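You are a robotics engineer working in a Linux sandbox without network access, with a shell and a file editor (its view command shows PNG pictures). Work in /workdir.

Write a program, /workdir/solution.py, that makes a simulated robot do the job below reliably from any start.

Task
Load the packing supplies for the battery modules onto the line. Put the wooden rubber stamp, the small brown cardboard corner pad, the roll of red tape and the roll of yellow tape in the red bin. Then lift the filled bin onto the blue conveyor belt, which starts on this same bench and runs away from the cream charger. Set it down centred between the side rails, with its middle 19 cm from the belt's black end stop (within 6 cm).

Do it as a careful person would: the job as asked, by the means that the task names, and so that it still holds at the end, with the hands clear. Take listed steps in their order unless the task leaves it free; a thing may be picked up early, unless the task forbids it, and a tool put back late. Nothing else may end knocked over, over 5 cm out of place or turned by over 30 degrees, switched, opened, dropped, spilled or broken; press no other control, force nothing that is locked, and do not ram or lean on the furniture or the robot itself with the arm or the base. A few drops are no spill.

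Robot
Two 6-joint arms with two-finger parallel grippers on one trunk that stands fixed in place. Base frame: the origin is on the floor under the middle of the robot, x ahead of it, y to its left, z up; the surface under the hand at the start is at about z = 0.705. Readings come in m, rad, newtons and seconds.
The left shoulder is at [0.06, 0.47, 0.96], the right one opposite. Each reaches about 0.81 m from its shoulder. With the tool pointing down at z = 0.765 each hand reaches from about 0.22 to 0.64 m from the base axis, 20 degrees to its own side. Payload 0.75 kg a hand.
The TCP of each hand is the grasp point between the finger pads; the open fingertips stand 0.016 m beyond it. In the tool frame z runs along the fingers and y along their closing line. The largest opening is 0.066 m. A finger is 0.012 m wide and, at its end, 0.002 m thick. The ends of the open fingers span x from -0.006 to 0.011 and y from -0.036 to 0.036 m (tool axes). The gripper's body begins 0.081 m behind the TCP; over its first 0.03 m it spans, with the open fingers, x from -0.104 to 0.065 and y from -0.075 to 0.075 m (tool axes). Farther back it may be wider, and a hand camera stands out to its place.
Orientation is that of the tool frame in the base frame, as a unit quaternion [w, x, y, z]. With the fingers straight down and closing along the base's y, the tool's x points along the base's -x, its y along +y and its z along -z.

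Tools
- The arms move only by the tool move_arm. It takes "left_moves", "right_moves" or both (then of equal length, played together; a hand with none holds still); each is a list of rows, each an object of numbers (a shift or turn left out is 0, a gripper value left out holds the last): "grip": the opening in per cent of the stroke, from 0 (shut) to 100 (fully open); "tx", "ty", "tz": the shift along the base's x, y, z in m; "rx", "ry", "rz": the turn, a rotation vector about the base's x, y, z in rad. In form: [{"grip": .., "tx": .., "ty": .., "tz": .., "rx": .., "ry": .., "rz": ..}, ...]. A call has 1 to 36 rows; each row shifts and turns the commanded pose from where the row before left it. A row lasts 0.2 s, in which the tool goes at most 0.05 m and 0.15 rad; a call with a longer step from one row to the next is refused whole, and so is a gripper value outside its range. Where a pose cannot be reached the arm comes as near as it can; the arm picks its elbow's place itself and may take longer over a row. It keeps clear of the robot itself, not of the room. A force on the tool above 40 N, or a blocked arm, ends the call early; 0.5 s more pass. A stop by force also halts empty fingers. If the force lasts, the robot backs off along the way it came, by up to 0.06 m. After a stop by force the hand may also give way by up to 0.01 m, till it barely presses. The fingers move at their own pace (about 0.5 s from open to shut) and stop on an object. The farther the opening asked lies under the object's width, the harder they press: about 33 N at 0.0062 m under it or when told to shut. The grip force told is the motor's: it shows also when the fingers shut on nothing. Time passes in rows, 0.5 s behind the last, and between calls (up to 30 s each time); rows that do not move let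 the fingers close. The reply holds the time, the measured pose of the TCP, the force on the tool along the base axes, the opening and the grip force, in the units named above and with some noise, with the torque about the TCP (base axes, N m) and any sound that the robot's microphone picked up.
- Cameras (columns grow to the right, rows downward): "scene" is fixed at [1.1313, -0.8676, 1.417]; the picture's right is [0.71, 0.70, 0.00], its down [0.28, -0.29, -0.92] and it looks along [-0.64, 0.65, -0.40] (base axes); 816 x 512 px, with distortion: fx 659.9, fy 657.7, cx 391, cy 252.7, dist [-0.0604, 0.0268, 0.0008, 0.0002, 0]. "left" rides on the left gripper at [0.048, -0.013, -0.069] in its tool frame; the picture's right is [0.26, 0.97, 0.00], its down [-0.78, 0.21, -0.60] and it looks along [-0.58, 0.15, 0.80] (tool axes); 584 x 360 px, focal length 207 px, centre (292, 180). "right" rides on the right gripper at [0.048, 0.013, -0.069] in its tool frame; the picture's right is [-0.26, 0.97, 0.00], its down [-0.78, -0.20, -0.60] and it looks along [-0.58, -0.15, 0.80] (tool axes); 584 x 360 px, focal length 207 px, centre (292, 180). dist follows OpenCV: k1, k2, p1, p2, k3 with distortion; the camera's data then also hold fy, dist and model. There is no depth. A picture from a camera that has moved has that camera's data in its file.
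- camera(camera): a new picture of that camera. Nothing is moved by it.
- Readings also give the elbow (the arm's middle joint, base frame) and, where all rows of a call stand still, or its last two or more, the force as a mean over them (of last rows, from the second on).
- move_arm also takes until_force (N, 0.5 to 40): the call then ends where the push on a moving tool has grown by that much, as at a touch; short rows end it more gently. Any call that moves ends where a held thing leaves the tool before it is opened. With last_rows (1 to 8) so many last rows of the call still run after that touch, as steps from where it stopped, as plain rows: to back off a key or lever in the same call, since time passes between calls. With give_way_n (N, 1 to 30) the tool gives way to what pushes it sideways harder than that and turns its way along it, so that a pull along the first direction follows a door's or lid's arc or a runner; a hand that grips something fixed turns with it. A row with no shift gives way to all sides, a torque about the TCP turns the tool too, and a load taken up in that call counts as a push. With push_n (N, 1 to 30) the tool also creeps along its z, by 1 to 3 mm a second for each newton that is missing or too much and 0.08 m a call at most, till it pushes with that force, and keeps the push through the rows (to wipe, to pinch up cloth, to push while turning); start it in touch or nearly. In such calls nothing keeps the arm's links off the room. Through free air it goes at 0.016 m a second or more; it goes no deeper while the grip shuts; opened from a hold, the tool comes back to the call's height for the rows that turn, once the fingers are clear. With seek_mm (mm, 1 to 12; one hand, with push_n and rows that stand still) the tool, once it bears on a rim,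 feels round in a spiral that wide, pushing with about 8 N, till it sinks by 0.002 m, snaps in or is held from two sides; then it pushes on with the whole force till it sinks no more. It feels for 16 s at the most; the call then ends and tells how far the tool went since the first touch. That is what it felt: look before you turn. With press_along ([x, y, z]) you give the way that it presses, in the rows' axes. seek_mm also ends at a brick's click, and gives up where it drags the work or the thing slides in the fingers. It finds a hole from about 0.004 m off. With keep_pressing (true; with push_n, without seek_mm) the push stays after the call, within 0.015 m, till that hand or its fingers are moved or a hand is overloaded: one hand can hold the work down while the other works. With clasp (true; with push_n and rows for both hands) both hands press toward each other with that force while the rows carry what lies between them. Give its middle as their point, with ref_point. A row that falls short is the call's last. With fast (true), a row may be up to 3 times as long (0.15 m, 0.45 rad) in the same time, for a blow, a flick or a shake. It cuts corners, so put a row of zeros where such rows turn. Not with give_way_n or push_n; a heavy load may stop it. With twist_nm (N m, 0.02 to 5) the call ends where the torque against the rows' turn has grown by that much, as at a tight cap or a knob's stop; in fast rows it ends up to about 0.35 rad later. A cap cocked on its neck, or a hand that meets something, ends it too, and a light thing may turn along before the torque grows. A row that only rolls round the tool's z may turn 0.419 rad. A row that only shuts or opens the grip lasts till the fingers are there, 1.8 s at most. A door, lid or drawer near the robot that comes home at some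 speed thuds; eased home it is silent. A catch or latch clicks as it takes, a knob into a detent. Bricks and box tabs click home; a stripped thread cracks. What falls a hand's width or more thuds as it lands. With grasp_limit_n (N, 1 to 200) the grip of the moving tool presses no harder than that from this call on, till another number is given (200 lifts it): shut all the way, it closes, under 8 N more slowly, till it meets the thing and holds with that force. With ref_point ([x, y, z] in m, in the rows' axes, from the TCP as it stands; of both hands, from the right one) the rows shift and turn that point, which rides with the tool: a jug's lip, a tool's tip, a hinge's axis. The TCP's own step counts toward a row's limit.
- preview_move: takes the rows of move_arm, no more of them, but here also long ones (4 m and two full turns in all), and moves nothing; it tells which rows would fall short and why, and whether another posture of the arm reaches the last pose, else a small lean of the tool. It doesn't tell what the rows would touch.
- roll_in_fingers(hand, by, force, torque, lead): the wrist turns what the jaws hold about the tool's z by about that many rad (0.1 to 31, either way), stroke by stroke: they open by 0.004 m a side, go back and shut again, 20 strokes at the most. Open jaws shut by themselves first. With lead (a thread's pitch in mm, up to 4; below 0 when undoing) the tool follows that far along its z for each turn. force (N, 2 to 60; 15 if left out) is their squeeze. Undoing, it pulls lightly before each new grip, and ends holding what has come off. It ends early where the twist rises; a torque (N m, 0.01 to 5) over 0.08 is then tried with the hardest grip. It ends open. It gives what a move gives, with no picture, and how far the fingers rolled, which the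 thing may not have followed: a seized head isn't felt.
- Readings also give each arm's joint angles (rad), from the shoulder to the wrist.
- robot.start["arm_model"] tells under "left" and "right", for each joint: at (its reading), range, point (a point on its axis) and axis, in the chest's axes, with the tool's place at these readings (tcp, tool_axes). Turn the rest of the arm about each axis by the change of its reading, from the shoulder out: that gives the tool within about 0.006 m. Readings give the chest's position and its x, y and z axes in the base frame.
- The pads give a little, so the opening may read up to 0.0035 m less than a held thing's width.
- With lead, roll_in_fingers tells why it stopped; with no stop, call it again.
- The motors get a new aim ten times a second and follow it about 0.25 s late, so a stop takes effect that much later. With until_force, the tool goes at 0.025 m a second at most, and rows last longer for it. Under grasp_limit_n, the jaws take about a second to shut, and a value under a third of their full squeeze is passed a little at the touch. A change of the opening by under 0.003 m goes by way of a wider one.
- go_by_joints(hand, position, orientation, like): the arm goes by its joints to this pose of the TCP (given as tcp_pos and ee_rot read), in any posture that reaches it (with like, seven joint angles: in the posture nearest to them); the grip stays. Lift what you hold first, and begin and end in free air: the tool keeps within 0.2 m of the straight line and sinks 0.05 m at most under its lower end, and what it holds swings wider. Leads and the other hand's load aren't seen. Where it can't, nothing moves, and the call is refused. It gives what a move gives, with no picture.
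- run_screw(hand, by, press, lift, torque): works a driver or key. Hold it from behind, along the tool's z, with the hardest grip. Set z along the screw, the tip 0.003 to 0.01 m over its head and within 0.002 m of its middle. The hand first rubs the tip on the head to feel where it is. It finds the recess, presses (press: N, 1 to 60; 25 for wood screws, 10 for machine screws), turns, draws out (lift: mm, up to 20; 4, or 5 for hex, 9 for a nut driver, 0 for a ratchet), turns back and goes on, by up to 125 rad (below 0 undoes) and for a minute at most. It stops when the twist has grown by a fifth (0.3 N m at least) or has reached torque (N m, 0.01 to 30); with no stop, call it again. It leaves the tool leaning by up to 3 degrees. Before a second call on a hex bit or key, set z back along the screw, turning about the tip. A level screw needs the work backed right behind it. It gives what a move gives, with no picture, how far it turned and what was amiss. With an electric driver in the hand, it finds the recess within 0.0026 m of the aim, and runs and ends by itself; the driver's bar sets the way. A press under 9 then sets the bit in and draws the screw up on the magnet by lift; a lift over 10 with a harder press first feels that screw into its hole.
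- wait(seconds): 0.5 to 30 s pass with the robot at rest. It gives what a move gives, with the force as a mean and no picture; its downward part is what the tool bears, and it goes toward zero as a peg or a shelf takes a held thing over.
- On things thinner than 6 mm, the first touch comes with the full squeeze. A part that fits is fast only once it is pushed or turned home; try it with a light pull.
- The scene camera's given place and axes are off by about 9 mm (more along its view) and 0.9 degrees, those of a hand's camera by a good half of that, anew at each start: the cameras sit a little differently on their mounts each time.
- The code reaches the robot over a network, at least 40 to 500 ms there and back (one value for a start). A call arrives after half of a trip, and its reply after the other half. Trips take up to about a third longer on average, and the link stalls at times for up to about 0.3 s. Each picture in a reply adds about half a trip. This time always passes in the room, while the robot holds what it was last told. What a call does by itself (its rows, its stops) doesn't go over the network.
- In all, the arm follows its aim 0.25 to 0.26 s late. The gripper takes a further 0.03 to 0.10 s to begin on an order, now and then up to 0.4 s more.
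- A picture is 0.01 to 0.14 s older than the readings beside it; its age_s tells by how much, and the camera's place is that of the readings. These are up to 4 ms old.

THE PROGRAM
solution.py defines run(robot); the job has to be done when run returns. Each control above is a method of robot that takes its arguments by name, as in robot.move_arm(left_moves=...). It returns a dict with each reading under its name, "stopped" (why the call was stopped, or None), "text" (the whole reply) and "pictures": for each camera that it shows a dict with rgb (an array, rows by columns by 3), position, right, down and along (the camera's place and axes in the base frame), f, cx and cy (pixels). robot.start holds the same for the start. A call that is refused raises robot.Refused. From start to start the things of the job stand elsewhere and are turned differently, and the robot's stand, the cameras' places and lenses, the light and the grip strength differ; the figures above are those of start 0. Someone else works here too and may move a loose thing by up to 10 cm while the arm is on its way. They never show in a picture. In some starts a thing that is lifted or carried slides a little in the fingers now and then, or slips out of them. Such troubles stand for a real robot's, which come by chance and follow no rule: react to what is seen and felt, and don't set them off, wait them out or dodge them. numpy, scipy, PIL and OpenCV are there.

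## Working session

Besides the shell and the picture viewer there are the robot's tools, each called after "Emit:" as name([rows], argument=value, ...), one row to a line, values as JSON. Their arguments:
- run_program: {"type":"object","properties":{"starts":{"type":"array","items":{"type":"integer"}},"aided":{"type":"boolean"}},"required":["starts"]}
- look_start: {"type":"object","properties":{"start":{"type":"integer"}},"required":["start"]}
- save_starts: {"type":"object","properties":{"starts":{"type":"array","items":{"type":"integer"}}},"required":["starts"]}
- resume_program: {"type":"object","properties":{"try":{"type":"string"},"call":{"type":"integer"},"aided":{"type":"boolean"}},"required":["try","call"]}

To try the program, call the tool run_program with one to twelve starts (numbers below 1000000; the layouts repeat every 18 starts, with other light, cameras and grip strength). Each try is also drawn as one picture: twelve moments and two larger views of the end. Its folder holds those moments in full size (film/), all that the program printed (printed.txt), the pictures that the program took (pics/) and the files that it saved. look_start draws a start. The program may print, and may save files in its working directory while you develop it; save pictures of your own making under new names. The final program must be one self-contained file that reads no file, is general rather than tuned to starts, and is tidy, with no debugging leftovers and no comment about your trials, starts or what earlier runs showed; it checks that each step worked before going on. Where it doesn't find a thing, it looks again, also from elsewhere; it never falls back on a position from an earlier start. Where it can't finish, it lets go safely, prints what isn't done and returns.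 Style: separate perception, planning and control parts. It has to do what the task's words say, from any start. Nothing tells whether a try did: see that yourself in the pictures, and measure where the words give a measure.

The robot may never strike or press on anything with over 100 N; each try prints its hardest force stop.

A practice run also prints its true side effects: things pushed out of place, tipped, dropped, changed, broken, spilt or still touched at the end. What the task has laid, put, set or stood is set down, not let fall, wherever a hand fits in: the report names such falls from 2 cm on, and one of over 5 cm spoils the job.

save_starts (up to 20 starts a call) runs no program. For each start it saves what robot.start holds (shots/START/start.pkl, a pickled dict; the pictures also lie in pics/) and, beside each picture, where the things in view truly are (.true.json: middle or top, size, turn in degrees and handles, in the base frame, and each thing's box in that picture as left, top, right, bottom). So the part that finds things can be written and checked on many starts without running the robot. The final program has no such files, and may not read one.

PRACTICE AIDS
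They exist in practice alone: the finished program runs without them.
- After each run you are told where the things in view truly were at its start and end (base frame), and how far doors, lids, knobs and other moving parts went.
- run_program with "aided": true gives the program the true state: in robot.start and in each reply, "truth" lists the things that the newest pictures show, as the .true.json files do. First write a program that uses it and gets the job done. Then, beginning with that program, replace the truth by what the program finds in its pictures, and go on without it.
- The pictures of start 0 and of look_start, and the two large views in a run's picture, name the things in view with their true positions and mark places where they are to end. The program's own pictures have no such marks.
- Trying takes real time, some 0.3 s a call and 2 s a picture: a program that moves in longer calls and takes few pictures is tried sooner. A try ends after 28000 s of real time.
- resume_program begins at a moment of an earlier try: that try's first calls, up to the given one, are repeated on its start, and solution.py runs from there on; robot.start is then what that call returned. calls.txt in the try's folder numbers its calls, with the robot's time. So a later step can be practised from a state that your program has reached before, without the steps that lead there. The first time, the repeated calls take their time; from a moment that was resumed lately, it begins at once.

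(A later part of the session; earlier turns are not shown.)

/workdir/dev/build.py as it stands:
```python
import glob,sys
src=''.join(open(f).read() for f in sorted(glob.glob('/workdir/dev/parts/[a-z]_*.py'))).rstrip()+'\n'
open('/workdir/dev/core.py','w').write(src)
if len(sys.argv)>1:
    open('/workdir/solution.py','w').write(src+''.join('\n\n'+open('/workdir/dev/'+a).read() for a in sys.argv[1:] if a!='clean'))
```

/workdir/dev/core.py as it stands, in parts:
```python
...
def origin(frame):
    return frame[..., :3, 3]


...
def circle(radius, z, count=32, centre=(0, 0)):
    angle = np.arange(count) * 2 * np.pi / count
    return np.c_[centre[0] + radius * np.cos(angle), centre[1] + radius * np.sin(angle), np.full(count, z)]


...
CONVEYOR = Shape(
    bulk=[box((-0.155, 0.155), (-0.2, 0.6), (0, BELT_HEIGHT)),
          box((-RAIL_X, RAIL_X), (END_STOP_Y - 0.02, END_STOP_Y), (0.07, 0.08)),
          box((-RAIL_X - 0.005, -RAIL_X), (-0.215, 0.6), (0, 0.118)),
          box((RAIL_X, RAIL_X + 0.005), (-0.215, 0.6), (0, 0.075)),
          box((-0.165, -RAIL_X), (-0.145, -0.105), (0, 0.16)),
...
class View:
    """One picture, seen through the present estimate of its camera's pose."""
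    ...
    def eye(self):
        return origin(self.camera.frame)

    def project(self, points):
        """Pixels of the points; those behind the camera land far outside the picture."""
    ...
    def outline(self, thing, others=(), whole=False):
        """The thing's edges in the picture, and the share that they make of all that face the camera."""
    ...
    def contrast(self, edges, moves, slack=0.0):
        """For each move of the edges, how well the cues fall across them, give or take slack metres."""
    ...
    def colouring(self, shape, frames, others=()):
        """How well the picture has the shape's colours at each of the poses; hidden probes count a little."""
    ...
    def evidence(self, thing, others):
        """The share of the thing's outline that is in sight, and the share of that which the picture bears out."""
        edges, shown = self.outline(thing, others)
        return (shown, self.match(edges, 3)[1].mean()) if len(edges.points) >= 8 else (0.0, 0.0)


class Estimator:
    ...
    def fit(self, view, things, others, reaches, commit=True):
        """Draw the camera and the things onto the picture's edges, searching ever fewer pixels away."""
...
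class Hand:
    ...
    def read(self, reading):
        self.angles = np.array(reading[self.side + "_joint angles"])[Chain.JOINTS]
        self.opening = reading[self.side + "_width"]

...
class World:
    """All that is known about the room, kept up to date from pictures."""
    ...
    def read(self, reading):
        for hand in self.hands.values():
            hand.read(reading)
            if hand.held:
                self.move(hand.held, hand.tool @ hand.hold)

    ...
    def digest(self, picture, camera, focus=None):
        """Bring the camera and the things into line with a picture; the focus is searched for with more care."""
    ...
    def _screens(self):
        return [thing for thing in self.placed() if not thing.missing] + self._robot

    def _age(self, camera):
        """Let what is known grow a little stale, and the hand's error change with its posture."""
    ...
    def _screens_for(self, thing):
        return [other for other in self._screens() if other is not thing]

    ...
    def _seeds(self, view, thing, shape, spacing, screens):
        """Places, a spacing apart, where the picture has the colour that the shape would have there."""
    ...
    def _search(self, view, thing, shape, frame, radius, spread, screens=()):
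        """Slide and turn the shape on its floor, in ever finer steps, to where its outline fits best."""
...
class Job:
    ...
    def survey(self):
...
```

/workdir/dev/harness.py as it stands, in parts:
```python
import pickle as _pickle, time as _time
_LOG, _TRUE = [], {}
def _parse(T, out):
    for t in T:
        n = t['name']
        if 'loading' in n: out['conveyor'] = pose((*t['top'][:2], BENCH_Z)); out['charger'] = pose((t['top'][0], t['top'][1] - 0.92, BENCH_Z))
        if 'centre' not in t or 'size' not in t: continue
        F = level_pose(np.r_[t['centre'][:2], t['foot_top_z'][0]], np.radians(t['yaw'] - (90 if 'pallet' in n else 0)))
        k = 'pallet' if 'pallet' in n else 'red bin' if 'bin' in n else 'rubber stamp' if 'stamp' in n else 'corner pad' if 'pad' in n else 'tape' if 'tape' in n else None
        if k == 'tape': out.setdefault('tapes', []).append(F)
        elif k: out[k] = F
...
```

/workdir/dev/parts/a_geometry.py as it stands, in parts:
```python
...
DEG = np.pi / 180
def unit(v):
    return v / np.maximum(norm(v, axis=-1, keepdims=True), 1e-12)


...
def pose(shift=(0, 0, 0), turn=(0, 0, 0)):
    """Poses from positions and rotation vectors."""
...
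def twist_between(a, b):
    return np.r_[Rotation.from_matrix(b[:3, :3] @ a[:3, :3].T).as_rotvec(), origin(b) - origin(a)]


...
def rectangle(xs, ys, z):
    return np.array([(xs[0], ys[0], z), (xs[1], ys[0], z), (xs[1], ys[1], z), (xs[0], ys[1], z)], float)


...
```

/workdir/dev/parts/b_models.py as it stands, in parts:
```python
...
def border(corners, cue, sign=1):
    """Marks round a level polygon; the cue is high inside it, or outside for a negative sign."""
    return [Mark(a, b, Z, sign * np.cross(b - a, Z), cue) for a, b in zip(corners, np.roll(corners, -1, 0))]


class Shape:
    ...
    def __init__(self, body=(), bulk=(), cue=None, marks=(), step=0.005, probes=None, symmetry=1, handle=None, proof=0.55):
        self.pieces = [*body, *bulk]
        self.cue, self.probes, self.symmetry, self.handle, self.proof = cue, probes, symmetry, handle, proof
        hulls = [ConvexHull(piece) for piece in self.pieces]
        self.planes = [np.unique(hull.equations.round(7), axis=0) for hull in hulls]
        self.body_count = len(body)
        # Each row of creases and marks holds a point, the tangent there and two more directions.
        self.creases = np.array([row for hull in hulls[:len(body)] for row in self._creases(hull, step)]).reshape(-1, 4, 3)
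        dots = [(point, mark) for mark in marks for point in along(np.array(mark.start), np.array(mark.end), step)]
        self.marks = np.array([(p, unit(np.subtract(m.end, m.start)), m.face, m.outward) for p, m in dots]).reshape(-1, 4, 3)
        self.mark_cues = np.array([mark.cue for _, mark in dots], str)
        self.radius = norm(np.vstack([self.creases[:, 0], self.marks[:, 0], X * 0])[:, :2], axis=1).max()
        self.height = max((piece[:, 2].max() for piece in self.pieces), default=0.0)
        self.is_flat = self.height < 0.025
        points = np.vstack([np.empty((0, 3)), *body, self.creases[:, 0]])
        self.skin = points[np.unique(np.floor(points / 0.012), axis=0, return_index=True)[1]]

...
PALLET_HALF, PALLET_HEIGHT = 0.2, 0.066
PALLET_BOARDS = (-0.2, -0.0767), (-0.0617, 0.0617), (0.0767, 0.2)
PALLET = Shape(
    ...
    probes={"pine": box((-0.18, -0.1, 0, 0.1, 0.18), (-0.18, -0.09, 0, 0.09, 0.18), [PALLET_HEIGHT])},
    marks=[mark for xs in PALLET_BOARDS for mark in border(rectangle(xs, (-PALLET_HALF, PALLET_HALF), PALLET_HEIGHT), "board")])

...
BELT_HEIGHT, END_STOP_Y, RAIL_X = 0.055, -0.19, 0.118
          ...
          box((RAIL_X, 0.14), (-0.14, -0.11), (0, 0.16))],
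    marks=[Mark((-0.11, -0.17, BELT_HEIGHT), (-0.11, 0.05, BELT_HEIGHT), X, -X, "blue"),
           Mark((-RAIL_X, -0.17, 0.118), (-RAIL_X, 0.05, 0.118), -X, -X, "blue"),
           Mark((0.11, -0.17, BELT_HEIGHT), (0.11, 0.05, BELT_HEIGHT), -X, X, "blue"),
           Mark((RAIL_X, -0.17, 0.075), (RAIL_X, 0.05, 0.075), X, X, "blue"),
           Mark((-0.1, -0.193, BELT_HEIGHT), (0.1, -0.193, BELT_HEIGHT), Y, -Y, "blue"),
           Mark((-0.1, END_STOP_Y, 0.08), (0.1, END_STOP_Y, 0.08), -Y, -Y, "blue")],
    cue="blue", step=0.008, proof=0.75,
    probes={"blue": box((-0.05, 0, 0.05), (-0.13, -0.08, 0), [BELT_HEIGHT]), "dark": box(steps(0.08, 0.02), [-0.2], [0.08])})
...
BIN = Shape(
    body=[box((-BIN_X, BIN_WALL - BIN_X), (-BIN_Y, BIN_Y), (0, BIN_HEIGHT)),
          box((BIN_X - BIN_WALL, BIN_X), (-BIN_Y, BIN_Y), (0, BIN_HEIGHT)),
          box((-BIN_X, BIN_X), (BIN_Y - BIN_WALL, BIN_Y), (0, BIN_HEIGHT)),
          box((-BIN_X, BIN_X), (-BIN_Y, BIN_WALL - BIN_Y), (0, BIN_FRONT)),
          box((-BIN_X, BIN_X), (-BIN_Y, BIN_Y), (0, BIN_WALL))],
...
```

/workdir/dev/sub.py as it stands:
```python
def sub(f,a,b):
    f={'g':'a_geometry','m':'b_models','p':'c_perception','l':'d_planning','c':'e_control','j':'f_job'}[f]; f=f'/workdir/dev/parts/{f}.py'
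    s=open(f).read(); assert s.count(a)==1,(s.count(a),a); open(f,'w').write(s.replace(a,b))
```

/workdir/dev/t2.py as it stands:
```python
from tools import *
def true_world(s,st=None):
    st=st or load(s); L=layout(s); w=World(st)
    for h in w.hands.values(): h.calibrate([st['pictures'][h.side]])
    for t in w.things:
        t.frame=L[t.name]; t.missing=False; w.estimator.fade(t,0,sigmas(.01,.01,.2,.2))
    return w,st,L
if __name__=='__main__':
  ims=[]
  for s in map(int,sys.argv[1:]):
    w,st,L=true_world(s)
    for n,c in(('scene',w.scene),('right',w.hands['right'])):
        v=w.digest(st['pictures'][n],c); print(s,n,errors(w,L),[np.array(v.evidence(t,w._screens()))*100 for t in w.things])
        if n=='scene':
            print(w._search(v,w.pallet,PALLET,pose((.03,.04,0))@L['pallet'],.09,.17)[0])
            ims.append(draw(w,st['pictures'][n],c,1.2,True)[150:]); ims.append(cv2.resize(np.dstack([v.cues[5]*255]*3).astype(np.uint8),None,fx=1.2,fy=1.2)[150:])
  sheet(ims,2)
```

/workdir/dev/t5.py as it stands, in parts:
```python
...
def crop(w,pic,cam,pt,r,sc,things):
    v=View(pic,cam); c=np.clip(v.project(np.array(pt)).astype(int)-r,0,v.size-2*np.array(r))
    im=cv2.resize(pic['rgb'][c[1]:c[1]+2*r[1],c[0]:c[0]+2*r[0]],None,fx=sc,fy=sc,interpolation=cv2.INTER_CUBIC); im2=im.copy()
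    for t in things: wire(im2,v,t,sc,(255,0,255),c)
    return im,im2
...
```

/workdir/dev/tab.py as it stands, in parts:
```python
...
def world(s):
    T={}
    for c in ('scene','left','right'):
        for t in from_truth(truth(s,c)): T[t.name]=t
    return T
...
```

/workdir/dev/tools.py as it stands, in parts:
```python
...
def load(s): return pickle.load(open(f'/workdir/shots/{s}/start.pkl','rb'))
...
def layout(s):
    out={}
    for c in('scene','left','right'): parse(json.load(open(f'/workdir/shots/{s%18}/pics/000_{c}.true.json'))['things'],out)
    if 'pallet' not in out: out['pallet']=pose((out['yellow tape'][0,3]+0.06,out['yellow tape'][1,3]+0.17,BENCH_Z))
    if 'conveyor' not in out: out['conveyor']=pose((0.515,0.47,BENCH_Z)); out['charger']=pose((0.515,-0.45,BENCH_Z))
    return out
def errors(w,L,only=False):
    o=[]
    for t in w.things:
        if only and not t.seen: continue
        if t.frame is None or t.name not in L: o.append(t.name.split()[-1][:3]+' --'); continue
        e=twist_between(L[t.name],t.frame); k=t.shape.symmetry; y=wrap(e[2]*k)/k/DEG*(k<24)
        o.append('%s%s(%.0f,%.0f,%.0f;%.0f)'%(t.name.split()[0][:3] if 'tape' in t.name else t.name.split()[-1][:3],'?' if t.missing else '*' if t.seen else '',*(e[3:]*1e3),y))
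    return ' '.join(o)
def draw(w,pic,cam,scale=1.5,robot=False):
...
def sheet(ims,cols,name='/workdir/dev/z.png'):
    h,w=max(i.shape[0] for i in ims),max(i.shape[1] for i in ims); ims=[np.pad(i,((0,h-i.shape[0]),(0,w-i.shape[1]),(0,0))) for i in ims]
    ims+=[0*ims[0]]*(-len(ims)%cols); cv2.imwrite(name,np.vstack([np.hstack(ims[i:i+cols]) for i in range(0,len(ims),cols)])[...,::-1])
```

```bash
cd /workdir/dev; export OMP_NUM_THREADS=1; python - <<'E'
s=open('harness.py').read()
s=s.replace("_LOG, _TRUE = [], {}","""_LOG, _TRUE, _TRACE, _print = [], {}, [], print
def _say(*a): _TRACE.append(' '.join(map(str, a)))
def print(*a): _say('PRINT', *a); _print(*a)""")
head,tail=s.split("def _parse",1)
tail=tail.replace("print(","_say(").replace("_say('calls'","open('trace.txt', 'w').write('\\n'.join(_TRACE) + '\\n'); _print('calls'")
open('harness.py','w').write(head+"def _parse"+tail)
E
cat > replay.py <<'E'
import pickle,sys,glob,time
import numpy as np, cv2
from tools import layout,sheet,draw
G={}
exec(open('/workdir/dev/core.py').read()+'\n'+open('/workdir/dev/harness.py').read(),G)
class Done(BaseException): pass
class Fake:
    class Refused(Exception): pass
    def __init__(s,log,stop=None): s.log=log; s.i=0; s.start=log[0][2]; s.stop=stop or len(log)-1
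    def __getattr__(s,n):
        def f(**k):
            s.i+=1
            if s.i>s.stop: raise Done()
            if s.log[s.i][0]!=n: print('DIVERGED at',s.i,n,s.log[s.i][0]); raise Done()
            return s.log[s.i][2]
        return f
def getlog(run,s): return pickle.load(open(f'/workdir/runs/{int(run):03d}_start{s}/log.pkl','rb'))
def job(run,s,stop=None):
    log=getlog(run,s); G['_TRUE'].clear(); G['_LOG'].clear(); G['_TRACE'].clear(); G['_TRUE'].update(layout(s))
    return G['Job'](G['_Rob'](Fake(log,stop))),log
E
cat > t6.py <<'E'
from t5 import *
from replay import getlog
ims=[]
for s in (2,5):
    w,st,L=true_world(s,getlog(6,s)[0][2]); w.pallet.frame=None; w._age(w.scene); v=View(st['pictures']['scene'],w.scene)
    w.estimator.fit(v,[w.bin,w.conveyor,*w.supplies],w._screens(),(15,12,9,6,4,2)); w.pallet.frame=L['pallet']
    a,b=crop(w,st['pictures']['scene'],w.scene,origin(L['pallet'])+[0,0,.06],(160,80),3,[]); c=np.clip(v.project(origin(L['pallet'])+[0,0,.06]).astype(int)-(160,80),0,v.size-(320,160))
    e=v.outline(w.pallet,w._screens())[0]
    b=cv2.resize(np.dstack([v.cues[6]*255]*3).astype(np.uint8)[c[1]:c[1]+160,c[0]:c[0]+320],None,fx=3,fy=3)
    for p in e.pixels:
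        for im in(a,b): cv2.circle(im,tuple(np.round((p-c+.5)*3).astype(int).tolist()),2,(255,0,255),-1)
    ims+=[a,b]
for s in (7,12):
    log=getlog(6,s); w,st,L=true_world(s,log[0][2]); 
    for i in (2,4,6):
        w.read(log[i-1][2]); pic=log[i][2]['pictures']['left']; v=w.digest(pic,w.hands['left']); print(s,i,v.evidence(w.conveyor,w._screens()),v.colouring(CONVEYOR,w.conveyor.frame,w._screens_for(w.conveyor)),errors(w,L))
        if i>2 and s==12: ims.append(draw(w,pic,w.hands['left'],1.6)[:480])
sheet(ims,2)
E
python build.py; python t6.py
```

```text
7 2 (np.float64(0.6388888888888888), np.float64(0.9782608695652174)) 0.53131914 bin*(-1,0,0;0) pal*(-0,0,-0;-0) con*(0,-0,-0;0) cha(0,0,0;0) sta*(0,0,-0;0) pad*(1,0,-0;-0) red*(0,0,0;-0) yel(0,0,0;0)
7 4 (np.float64(0.6172839506172839), np.float64(0.82)) 0.6411017 bin*(-2,0,0;0) pal*(-0,0,-0;0) con*(0,-0,0;0) cha*(0,-0,0;0) sta*(-1,1,-0;0) pad(1,0,-0;-0) red*(-0,-0,0;-0) yel(0,0,0;0)
7 6 (np.float64(0.8378378378378378), np.float64(0.9838709677419355)) 0.47470215 bin*(-1,0,0;-0) pal(-0,0,-0;0) con*(0,-0,0;0) cha(0,0,-0;0) sta(-0,0,-0;0) pad(1,1,-0;-0) red(-0,-0,0;0) yel(0,0,0;0)
12 2 (np.float64(0.625), np.float64(0.9777777777777777)) 0.5497141 bin*(1,-0,-0;-0) pal*(-0,0,-0;-0) con*(-0,-0,0;-0) cha(0,0,0;0) sta*(0,-0,0;0) pad(0,0,0;0) red*(-1,-1,0;-0) yel(0,0,0;0)
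12 4 (np.float64(0.654320987654321), np.float64(0.8113207547169812)) 0.70393157 bin*(-1,2,-0;0) pal*(-0,0,-0;-0) con*(0,-0,0;0) cha*(0,-0,0;0) sta*(-2,0,-0;0) pad*(-0,0,-0;0) red*(-2,-2,0;-0) yel*(0,-1,0;-0)
12 6 (np.float64(0.8108108108108109), np.float64(0.9666666666666667)) 0.39561468 bin*(-0,2,-0;0) pal(-0,0,-0;-0) con*(-0,-0,0;0) cha(0,-0,0;0) sta(-1,0,0;0) pad(-0,0,-0;0) red(-2,-3,0;-0) yel(0,-1,0;-0)
```

View /workdir/dev/z.png

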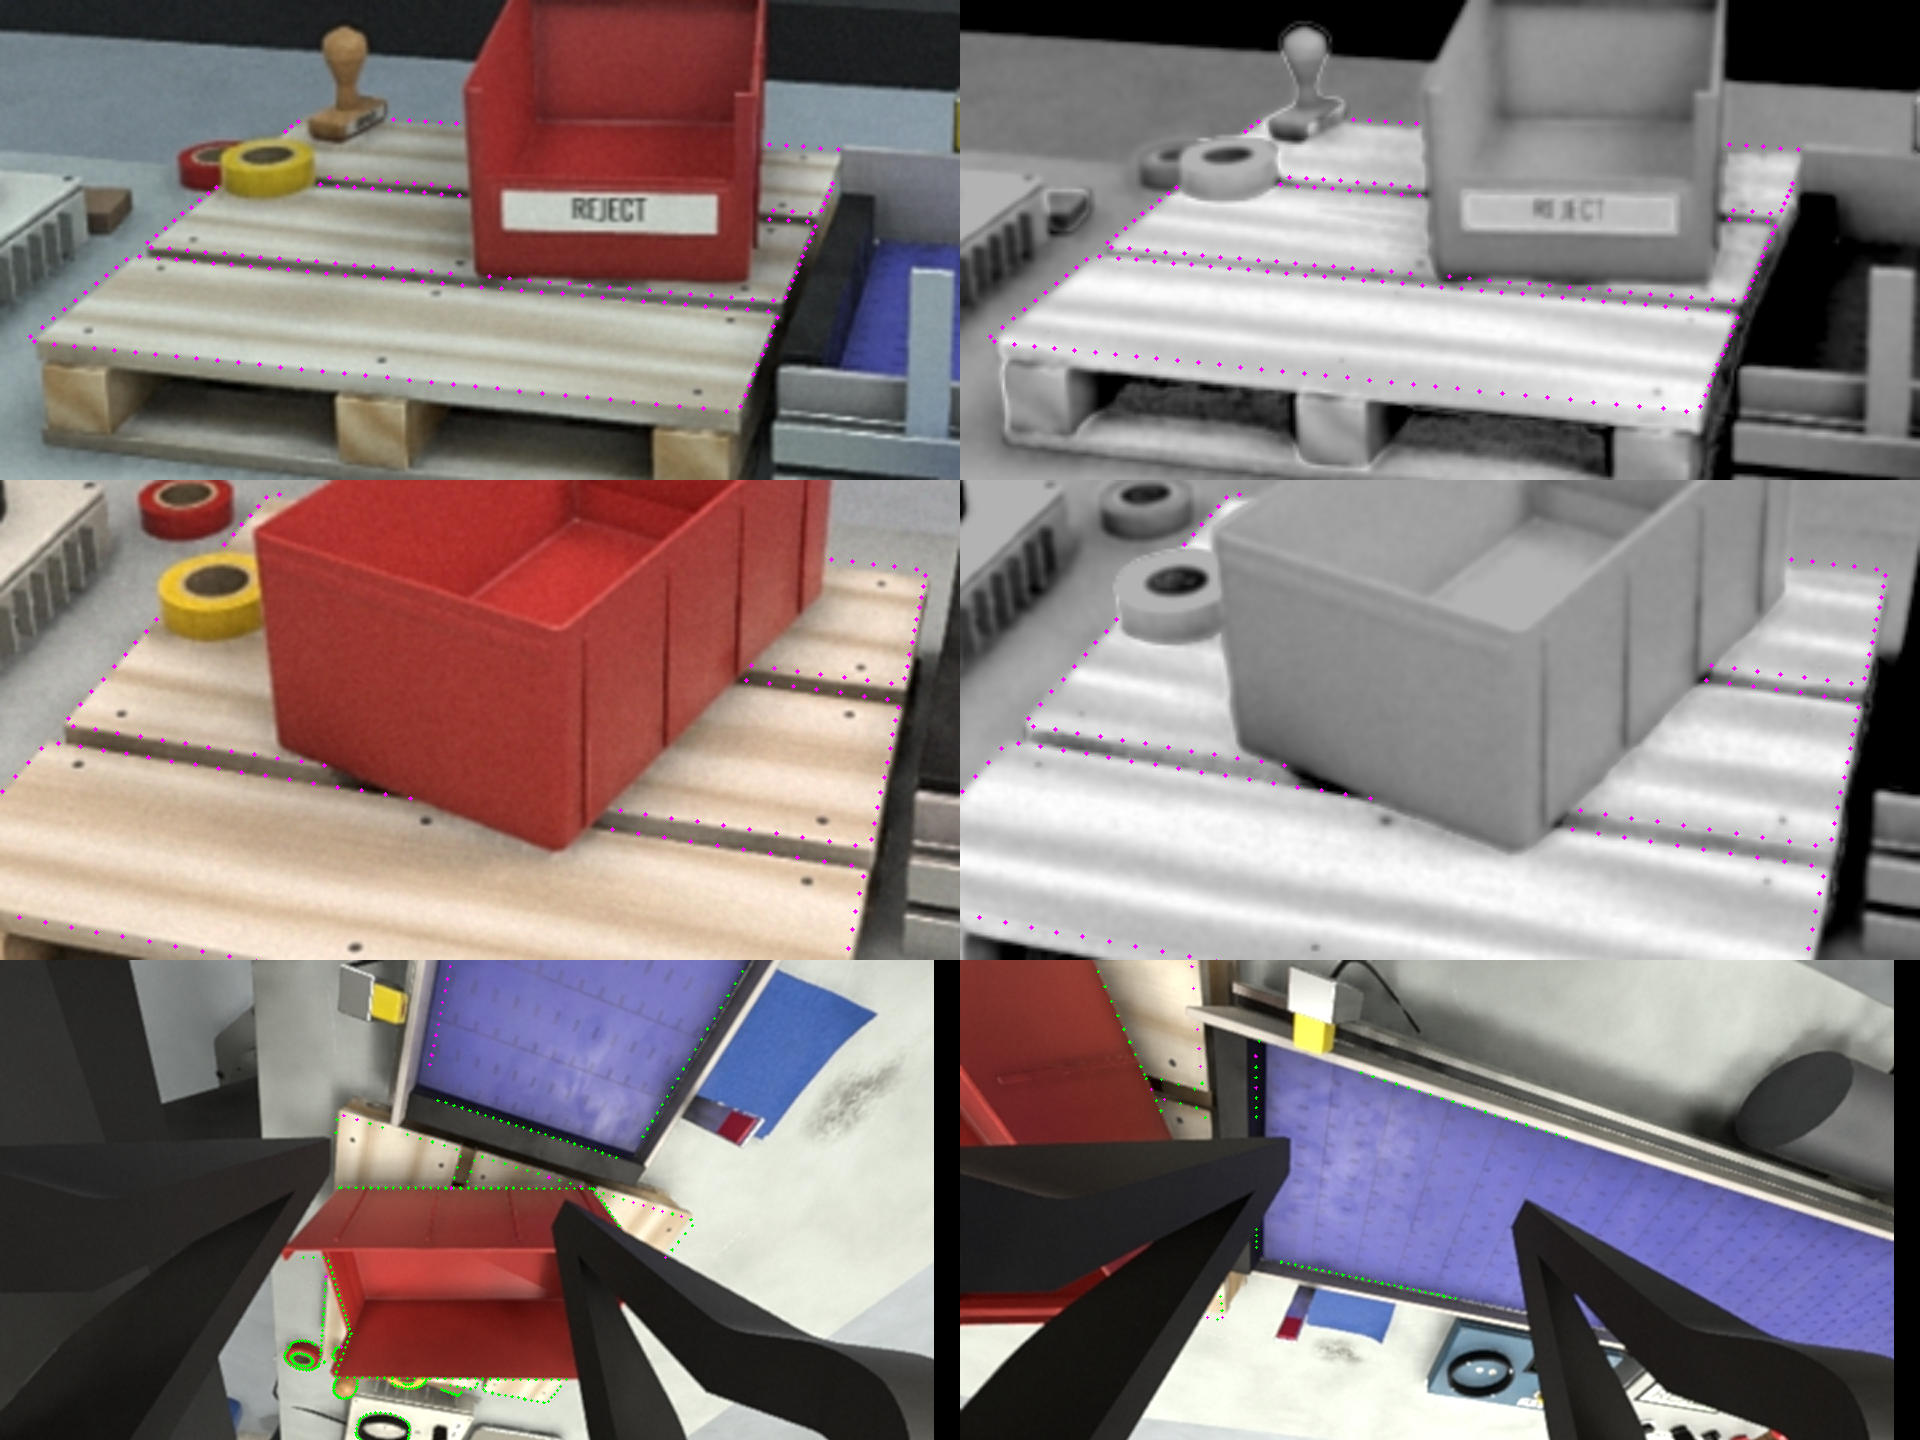

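```bash
cd /workdir/dev; export OMP_NUM_THREADS=1; python - <<'E'
from sub import sub
sub('m','''    marks=[mark for xs in PALLET_BOARDS for mark in border(rectangle(xs, (-PALLET_HALF, PALLET_HALF), PALLET_HEIGHT), "board")])''',
'''    marks=[mark._replace(face=0.3 * Z - unit(mark.outward)) if abs(mark.start[0] + mark.end[0]) == 2 * PALLET_HALF else mark
           for xs in PALLET_BOARDS for mark in border(rectangle(xs, (-PALLET_HALF, PALLET_HALF), PALLET_HEIGHT), "board")])''')
sub('m','''PALLET_BOARDS = (''','''# The long sides of the outer boards are as bright as their tops, so those edges count only from above or behind.
PALLET_BOARDS = (''')
s=open('parts/b_models.py').read(); s=s.replace("0.05, BELT_HEIGHT), X","0.0, BELT_HEIGHT), X").replace("0.05, BELT_HEIGHT), -X","0.0, BELT_HEIGHT), -X").replace("RAIL_X, 0.05, 0.118)","RAIL_X, 0.0, 0.118)").replace("RAIL_X, 0.05, 0.075)","RAIL_X, 0.0, 0.075)").replace("proof=0.75","proof=0.65"); open('parts/b_models.py','w').write(s)
sub('p','''(point, mark) for''','''(point, mark) for''') if 0 else None
E
python build.py; cat > t7.py <<'E'
from t2 import *
from replay import getlog
log=getlog(6,0); w=World(log[0][2]); w.read(log[-3][2]); w._age(w.scene); v=View(log[-1][2]['pictures']['scene'],w.scene); L=layout(0)
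for seed in w._seeds(v,w.bin,BIN,0.09,w._screens()):
    sc,t=w._search(v,w.bin,BIN,pose(seed),0.09,np.pi); e=twist_between(L['red bin'],t.frame)
    print((seed-origin(L['red bin']))*1e3,'%.2f'%sc,e[3:]*1e3,e[2]/DEG,v.evidence(t,w._screens()),v.contrast(v.outline(t,w._screens())[0],np.eye(4)[None]),v.colouring(BIN,t.frame))
sc,t=w._search(v,w.bin,BIN,L['red bin'],0.024,.2); print(sc,twist_between(L['red bin'],t.frame)*1e3,v.evidence(t,w._screens()))
w.bin.frame=t.frame; w.bin.missing=False
sheet([draw(w,log[-1][2]['pictures']['scene'],w.scene,3)[600:1200,1100:1900]],1)
E
python t7.py
```

```text
[13. 98. -0.] 0.83 [ 6.2 -4.  -0. ] 179.61542712581775 (np.float64(1.0), np.float64(0.9264069264069265)) [0.8] 0.98068047
[ 53. -22.  -0.] 0.89 [ 5.4 -2.8 -0. ] -0.500745504261148 (np.float64(1.0), np.float64(0.9839357429718876)) [0.9] 0.98068047
[-75.  74.  -0.] 0.61 [-5.4  6.8 -0. ] 0.29622871091619574 (np.float64(1.0), np.float64(0.8473895582329317)) [0.6] 0.97952175
[-51. 162.  -0.] 0.44 [-63.   60.8  -0. ] 176.62677381890273 (np.float64(1.0), np.float64(0.5086206896551724)) [0.4] 0.9652922
[ 109. -102.   -0.] 0.44 [89.  0. -0.] -93.51438341985217 (np.float64(1.0), np.float64(0.5418502202643172)) [0.4] 0.875
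[-43. -14.  -0.] 0.90 [ 8.6 -7.2 -0. ] -0.500745504261148 (np.float64(1.0), np.float64(0.9879518072289156)) [0.9] 0.9796425
[  13. -110.   -0.] 0.87 [ 9.8 -8.8 -0. ] -0.500745504261148 (np.float64(1.0), np.float64(0.9839357429718876)) [0.9] 0.9803411
[141.  26.  -0.] 0.47 [84.6  0.  -0. ] -88.33405102119946 (np.float64(1.0), np.float64(0.5764192139737991)) [0.5] 0.875
[-123.  218.   -0.] 0.37 [-125.   125.6   -0. ] 174.23585117337072 (np.float64(1.0), np.float64(0.425531914893617)) [0.4] 0.5927257
[-163.   98.   -0.] 0.41 [-77.4  76.4  -0. ] 176.62677381890273 (np.float64(1.0), np.float64(0.4827586206896552)) [0.4] 0.961359
[-139.   10.   -0.] 0.44 [-62.2  61.6  -0. ] 176.62677381890273 (np.float64(1.0), np.float64(0.5021645021645021)) [0.4] 0.9682885
0.9006162613067626 [ 0.   0.  -8.3  8.  -6.1  0. ] (np.float64(1.0), np.float64(0.9799196787148594))
```

```bash
cd /workdir/dev; export OMP_NUM_THREADS=1; cat > t8.py <<'E'
from replay import *
run=sys.argv[1]
for s in map(int,sys.argv[2:]):
    j,log=job(run,s)
    try: j.survey()
    except Done: pass
    T=[l for l in G['_TRACE'] if 'look' in l]; print(s,T[0][12:])
    for t in j.world.things: t.seen=True
    G['_TRUE']['tapes']=[layout(s)['red tape'],layout(s)['yellow tape']]
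    print('     end',G['_errors'](j.world),flush=True)
E
(python t8.py 6 0 1 2 4 5 6 > o1.txt & python t8.py 6 7 8 10 11 12 13 > o2.txt; wait); cat o1.txt o2.txt
```

```text
0  scene : bin(-10,9,-0;0) pal(-7,4,-0;0) con(-11,10,0;0) cha(-6,3,0;0) sta(-8,4,-0;-3) pad(-8,3,-0;1) red? yel(-8,5,-0;0)
     end bin(2,2,0;0) pal(4,-2,-1;0) con(2,-3,1;0) cha(6,-4,0;0) sta(2,-2,-0;0) pad(6,-2,-1;0) red(6,-5,0;0) yel(3,-1,-0;-0)
1  scene : bin(8,-11,0;-0) pal(12,-10,-0;0) con(7,-12,0;0) cha? sta(12,-12,-0;-0) pad? red(13,-13,-0;0) yel(12,-12,-0;0)
     end bin(4,-2,0;0) pal(5,-5,-1;0) con(2,-7,1;0) cha(9,-8,1;0) sta(4,-6,-0;-1) pad(9,-8,-0;-2) red(5,-8,-0;0) yel(6,-6,-0;0)
2  scene : bin(-23,-14,0;-0) pal(-18,-13,-0;0) con(-24,-20,0;0) cha(-15,-15,-0;0) sta(-17,-15,-0;8) pad? red(-18,-16,-0;0) yel(-19,-15,-0;-0)
     end bin(-8,-8,1;0) pal(-6,-9,-1;1) con(-9,-13,1;0) cha(-0,-11,1;0) sta(-5,-10,-0;2) pad(-3,-12,-1;1) red(-5,-12,-0;0) yel(-5,-10,-0;0)
4  scene : bin(3,9,0;-0) pal(1,5,-0;1) con? cha? sta? pad(2,2,-0;1) red(0,-0,0;-0) yel(2,5,-0;0)
     end bin(2,8,-0;1) pal(2,4,-1;1) con(-6,5,1;1) cha(13,1,1;1) sta(2,2,-1;2) pad(8,2,-1;1) red(7,-2,1;-0) yel(5,3,-0;0)
5  scene : bin(-19,-13,-0;0) pal? con(-17,-18,0;-0) cha(-15,-15,-0;-0) sta? pad? red? yel?
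     end bin(6,-1,-0;0) pal(-3,-4,-0;-1) con(6,-6,1;-0) cha(2,-4,0;-1) sta(5,-2,-1;-1) pad(3,-6,-1;-1) red(3,-2,0;-0) yel(5,-4,-0;0)
6  scene : bin(5,14,0;-0) pal(9,14,-0;-0) con(7,13,0;-0) cha(8,11,0;-0) sta(8,13,-0;2) pad(7,12,-0;2) red(6,12,-0;-0) yel(7,13,-0;0)
     end bin(3,2,1;0) pal(5,-2,-0;0) con(1,-3,0;0) cha(8,-4,0;0) sta(4,-3,-0;0) pad(8,-3,-0;1) red(5,-4,-0;-0) yel(5,-1,0;0)
7  scene : bin(1,23,-0;-1) pal(1,16,-0;-1) con? cha(-4,13,0;-1) sta(-1,18,-0;-2) pad(-86,78,66;87) red(-6,18,-0;0) yel(-1,17,0;0)
     end bin(0,3,2;-0) pal(1,2,-1;0) con? cha(2,-1,0;-0) sta(-0,1,0;1) pad(1,1,-1;0) red(0,-1,-0;0) yel(0,2,0;-0)
8  scene : bin(7,-22,0;1) pal(10,-19,-0;1) con(-3,-19,0;1) cha? sta(13,-23,-0;1) pad? red(17,-26,-0;0) yel(13,-21,-0;0)
     end bin(-0,4,0;2) pal(1,2,-1;1) con(-5,1,1;1) cha(8,-0,1;0) sta(0,-1,0;-0) pad(7,1,-0;1) red(3,-2,-0;-0) yel(1,1,-0;-0)
10  scene : bin(-5,19,0;-0) pal(-1,16,-0;-1) con(5,16,0;-1) cha? sta(-5,18,-0;-3) pad(-8,14,-0;-2) red(-9,17,-0;-0) yel(-6,16,-0;-0)
     end bin(-4,-1,1;1) pal(-2,-3,-2;0) con(-3,-4,1;0) cha(4,-5,1;1) sta(-2,-4,-0;-1) pad(1,-4,-1;-0) red(-0,-6,-0;-0) yel(-1,-4,-0;0)
11  scene : bin(1,17,0;-1) pal(1,12,-0;-1) con? cha(-4,13,0;-1) sta(-4,16,-0;-0) pad(-4,13,-0;-1) red(-8,18,-0;-0) yel(-3,14,-0;0)
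     end bin(5,-1,1;-0) pal(2,-2,-1;-0) con(6,-1,1;-0) cha(-1,-2,0;-1) sta(1,-1,-0;0) pad(2,-3,-0;-1) red(1,-1,-0;-0) yel(2,-2,0;0)
12  scene : bin(-13,12,0;-1) pal(-10,9,0;0) con? cha(-8,8,0;0) sta(-12,10,0;-4) pad(-10,9,-0;1) red(-15,8,-0;0) yel(-12,9,-0;-0)
     end bin(4,8,0;1) pal(6,5,-1;1) con(0,3,1;1) cha(13,3,0;1) sta(6,3,-0;0) pad(10,5,-1;1) red(8,0,0;-0) yel(7,4,0;0)
13  scene : bin(-1,-0,-0;-0) pal(3,-2,-0;-0) con(2,-0,0;-0) cha? sta(-1,-3,0;-3) pad(1,-3,-0;-1) red(-1,-5,-0;-0) yel(1,-3,0;0)
     end bin(-3,1,0;0) pal(-2,-1,-2;-0) con(-3,-3,1;0) cha(-2,-4,0;-0) sta(-4,-2,0;-0) pad(-2,-4,-1;-0) red(-5,-4,0;-0) yel(-3,-2,-0;-0)
```

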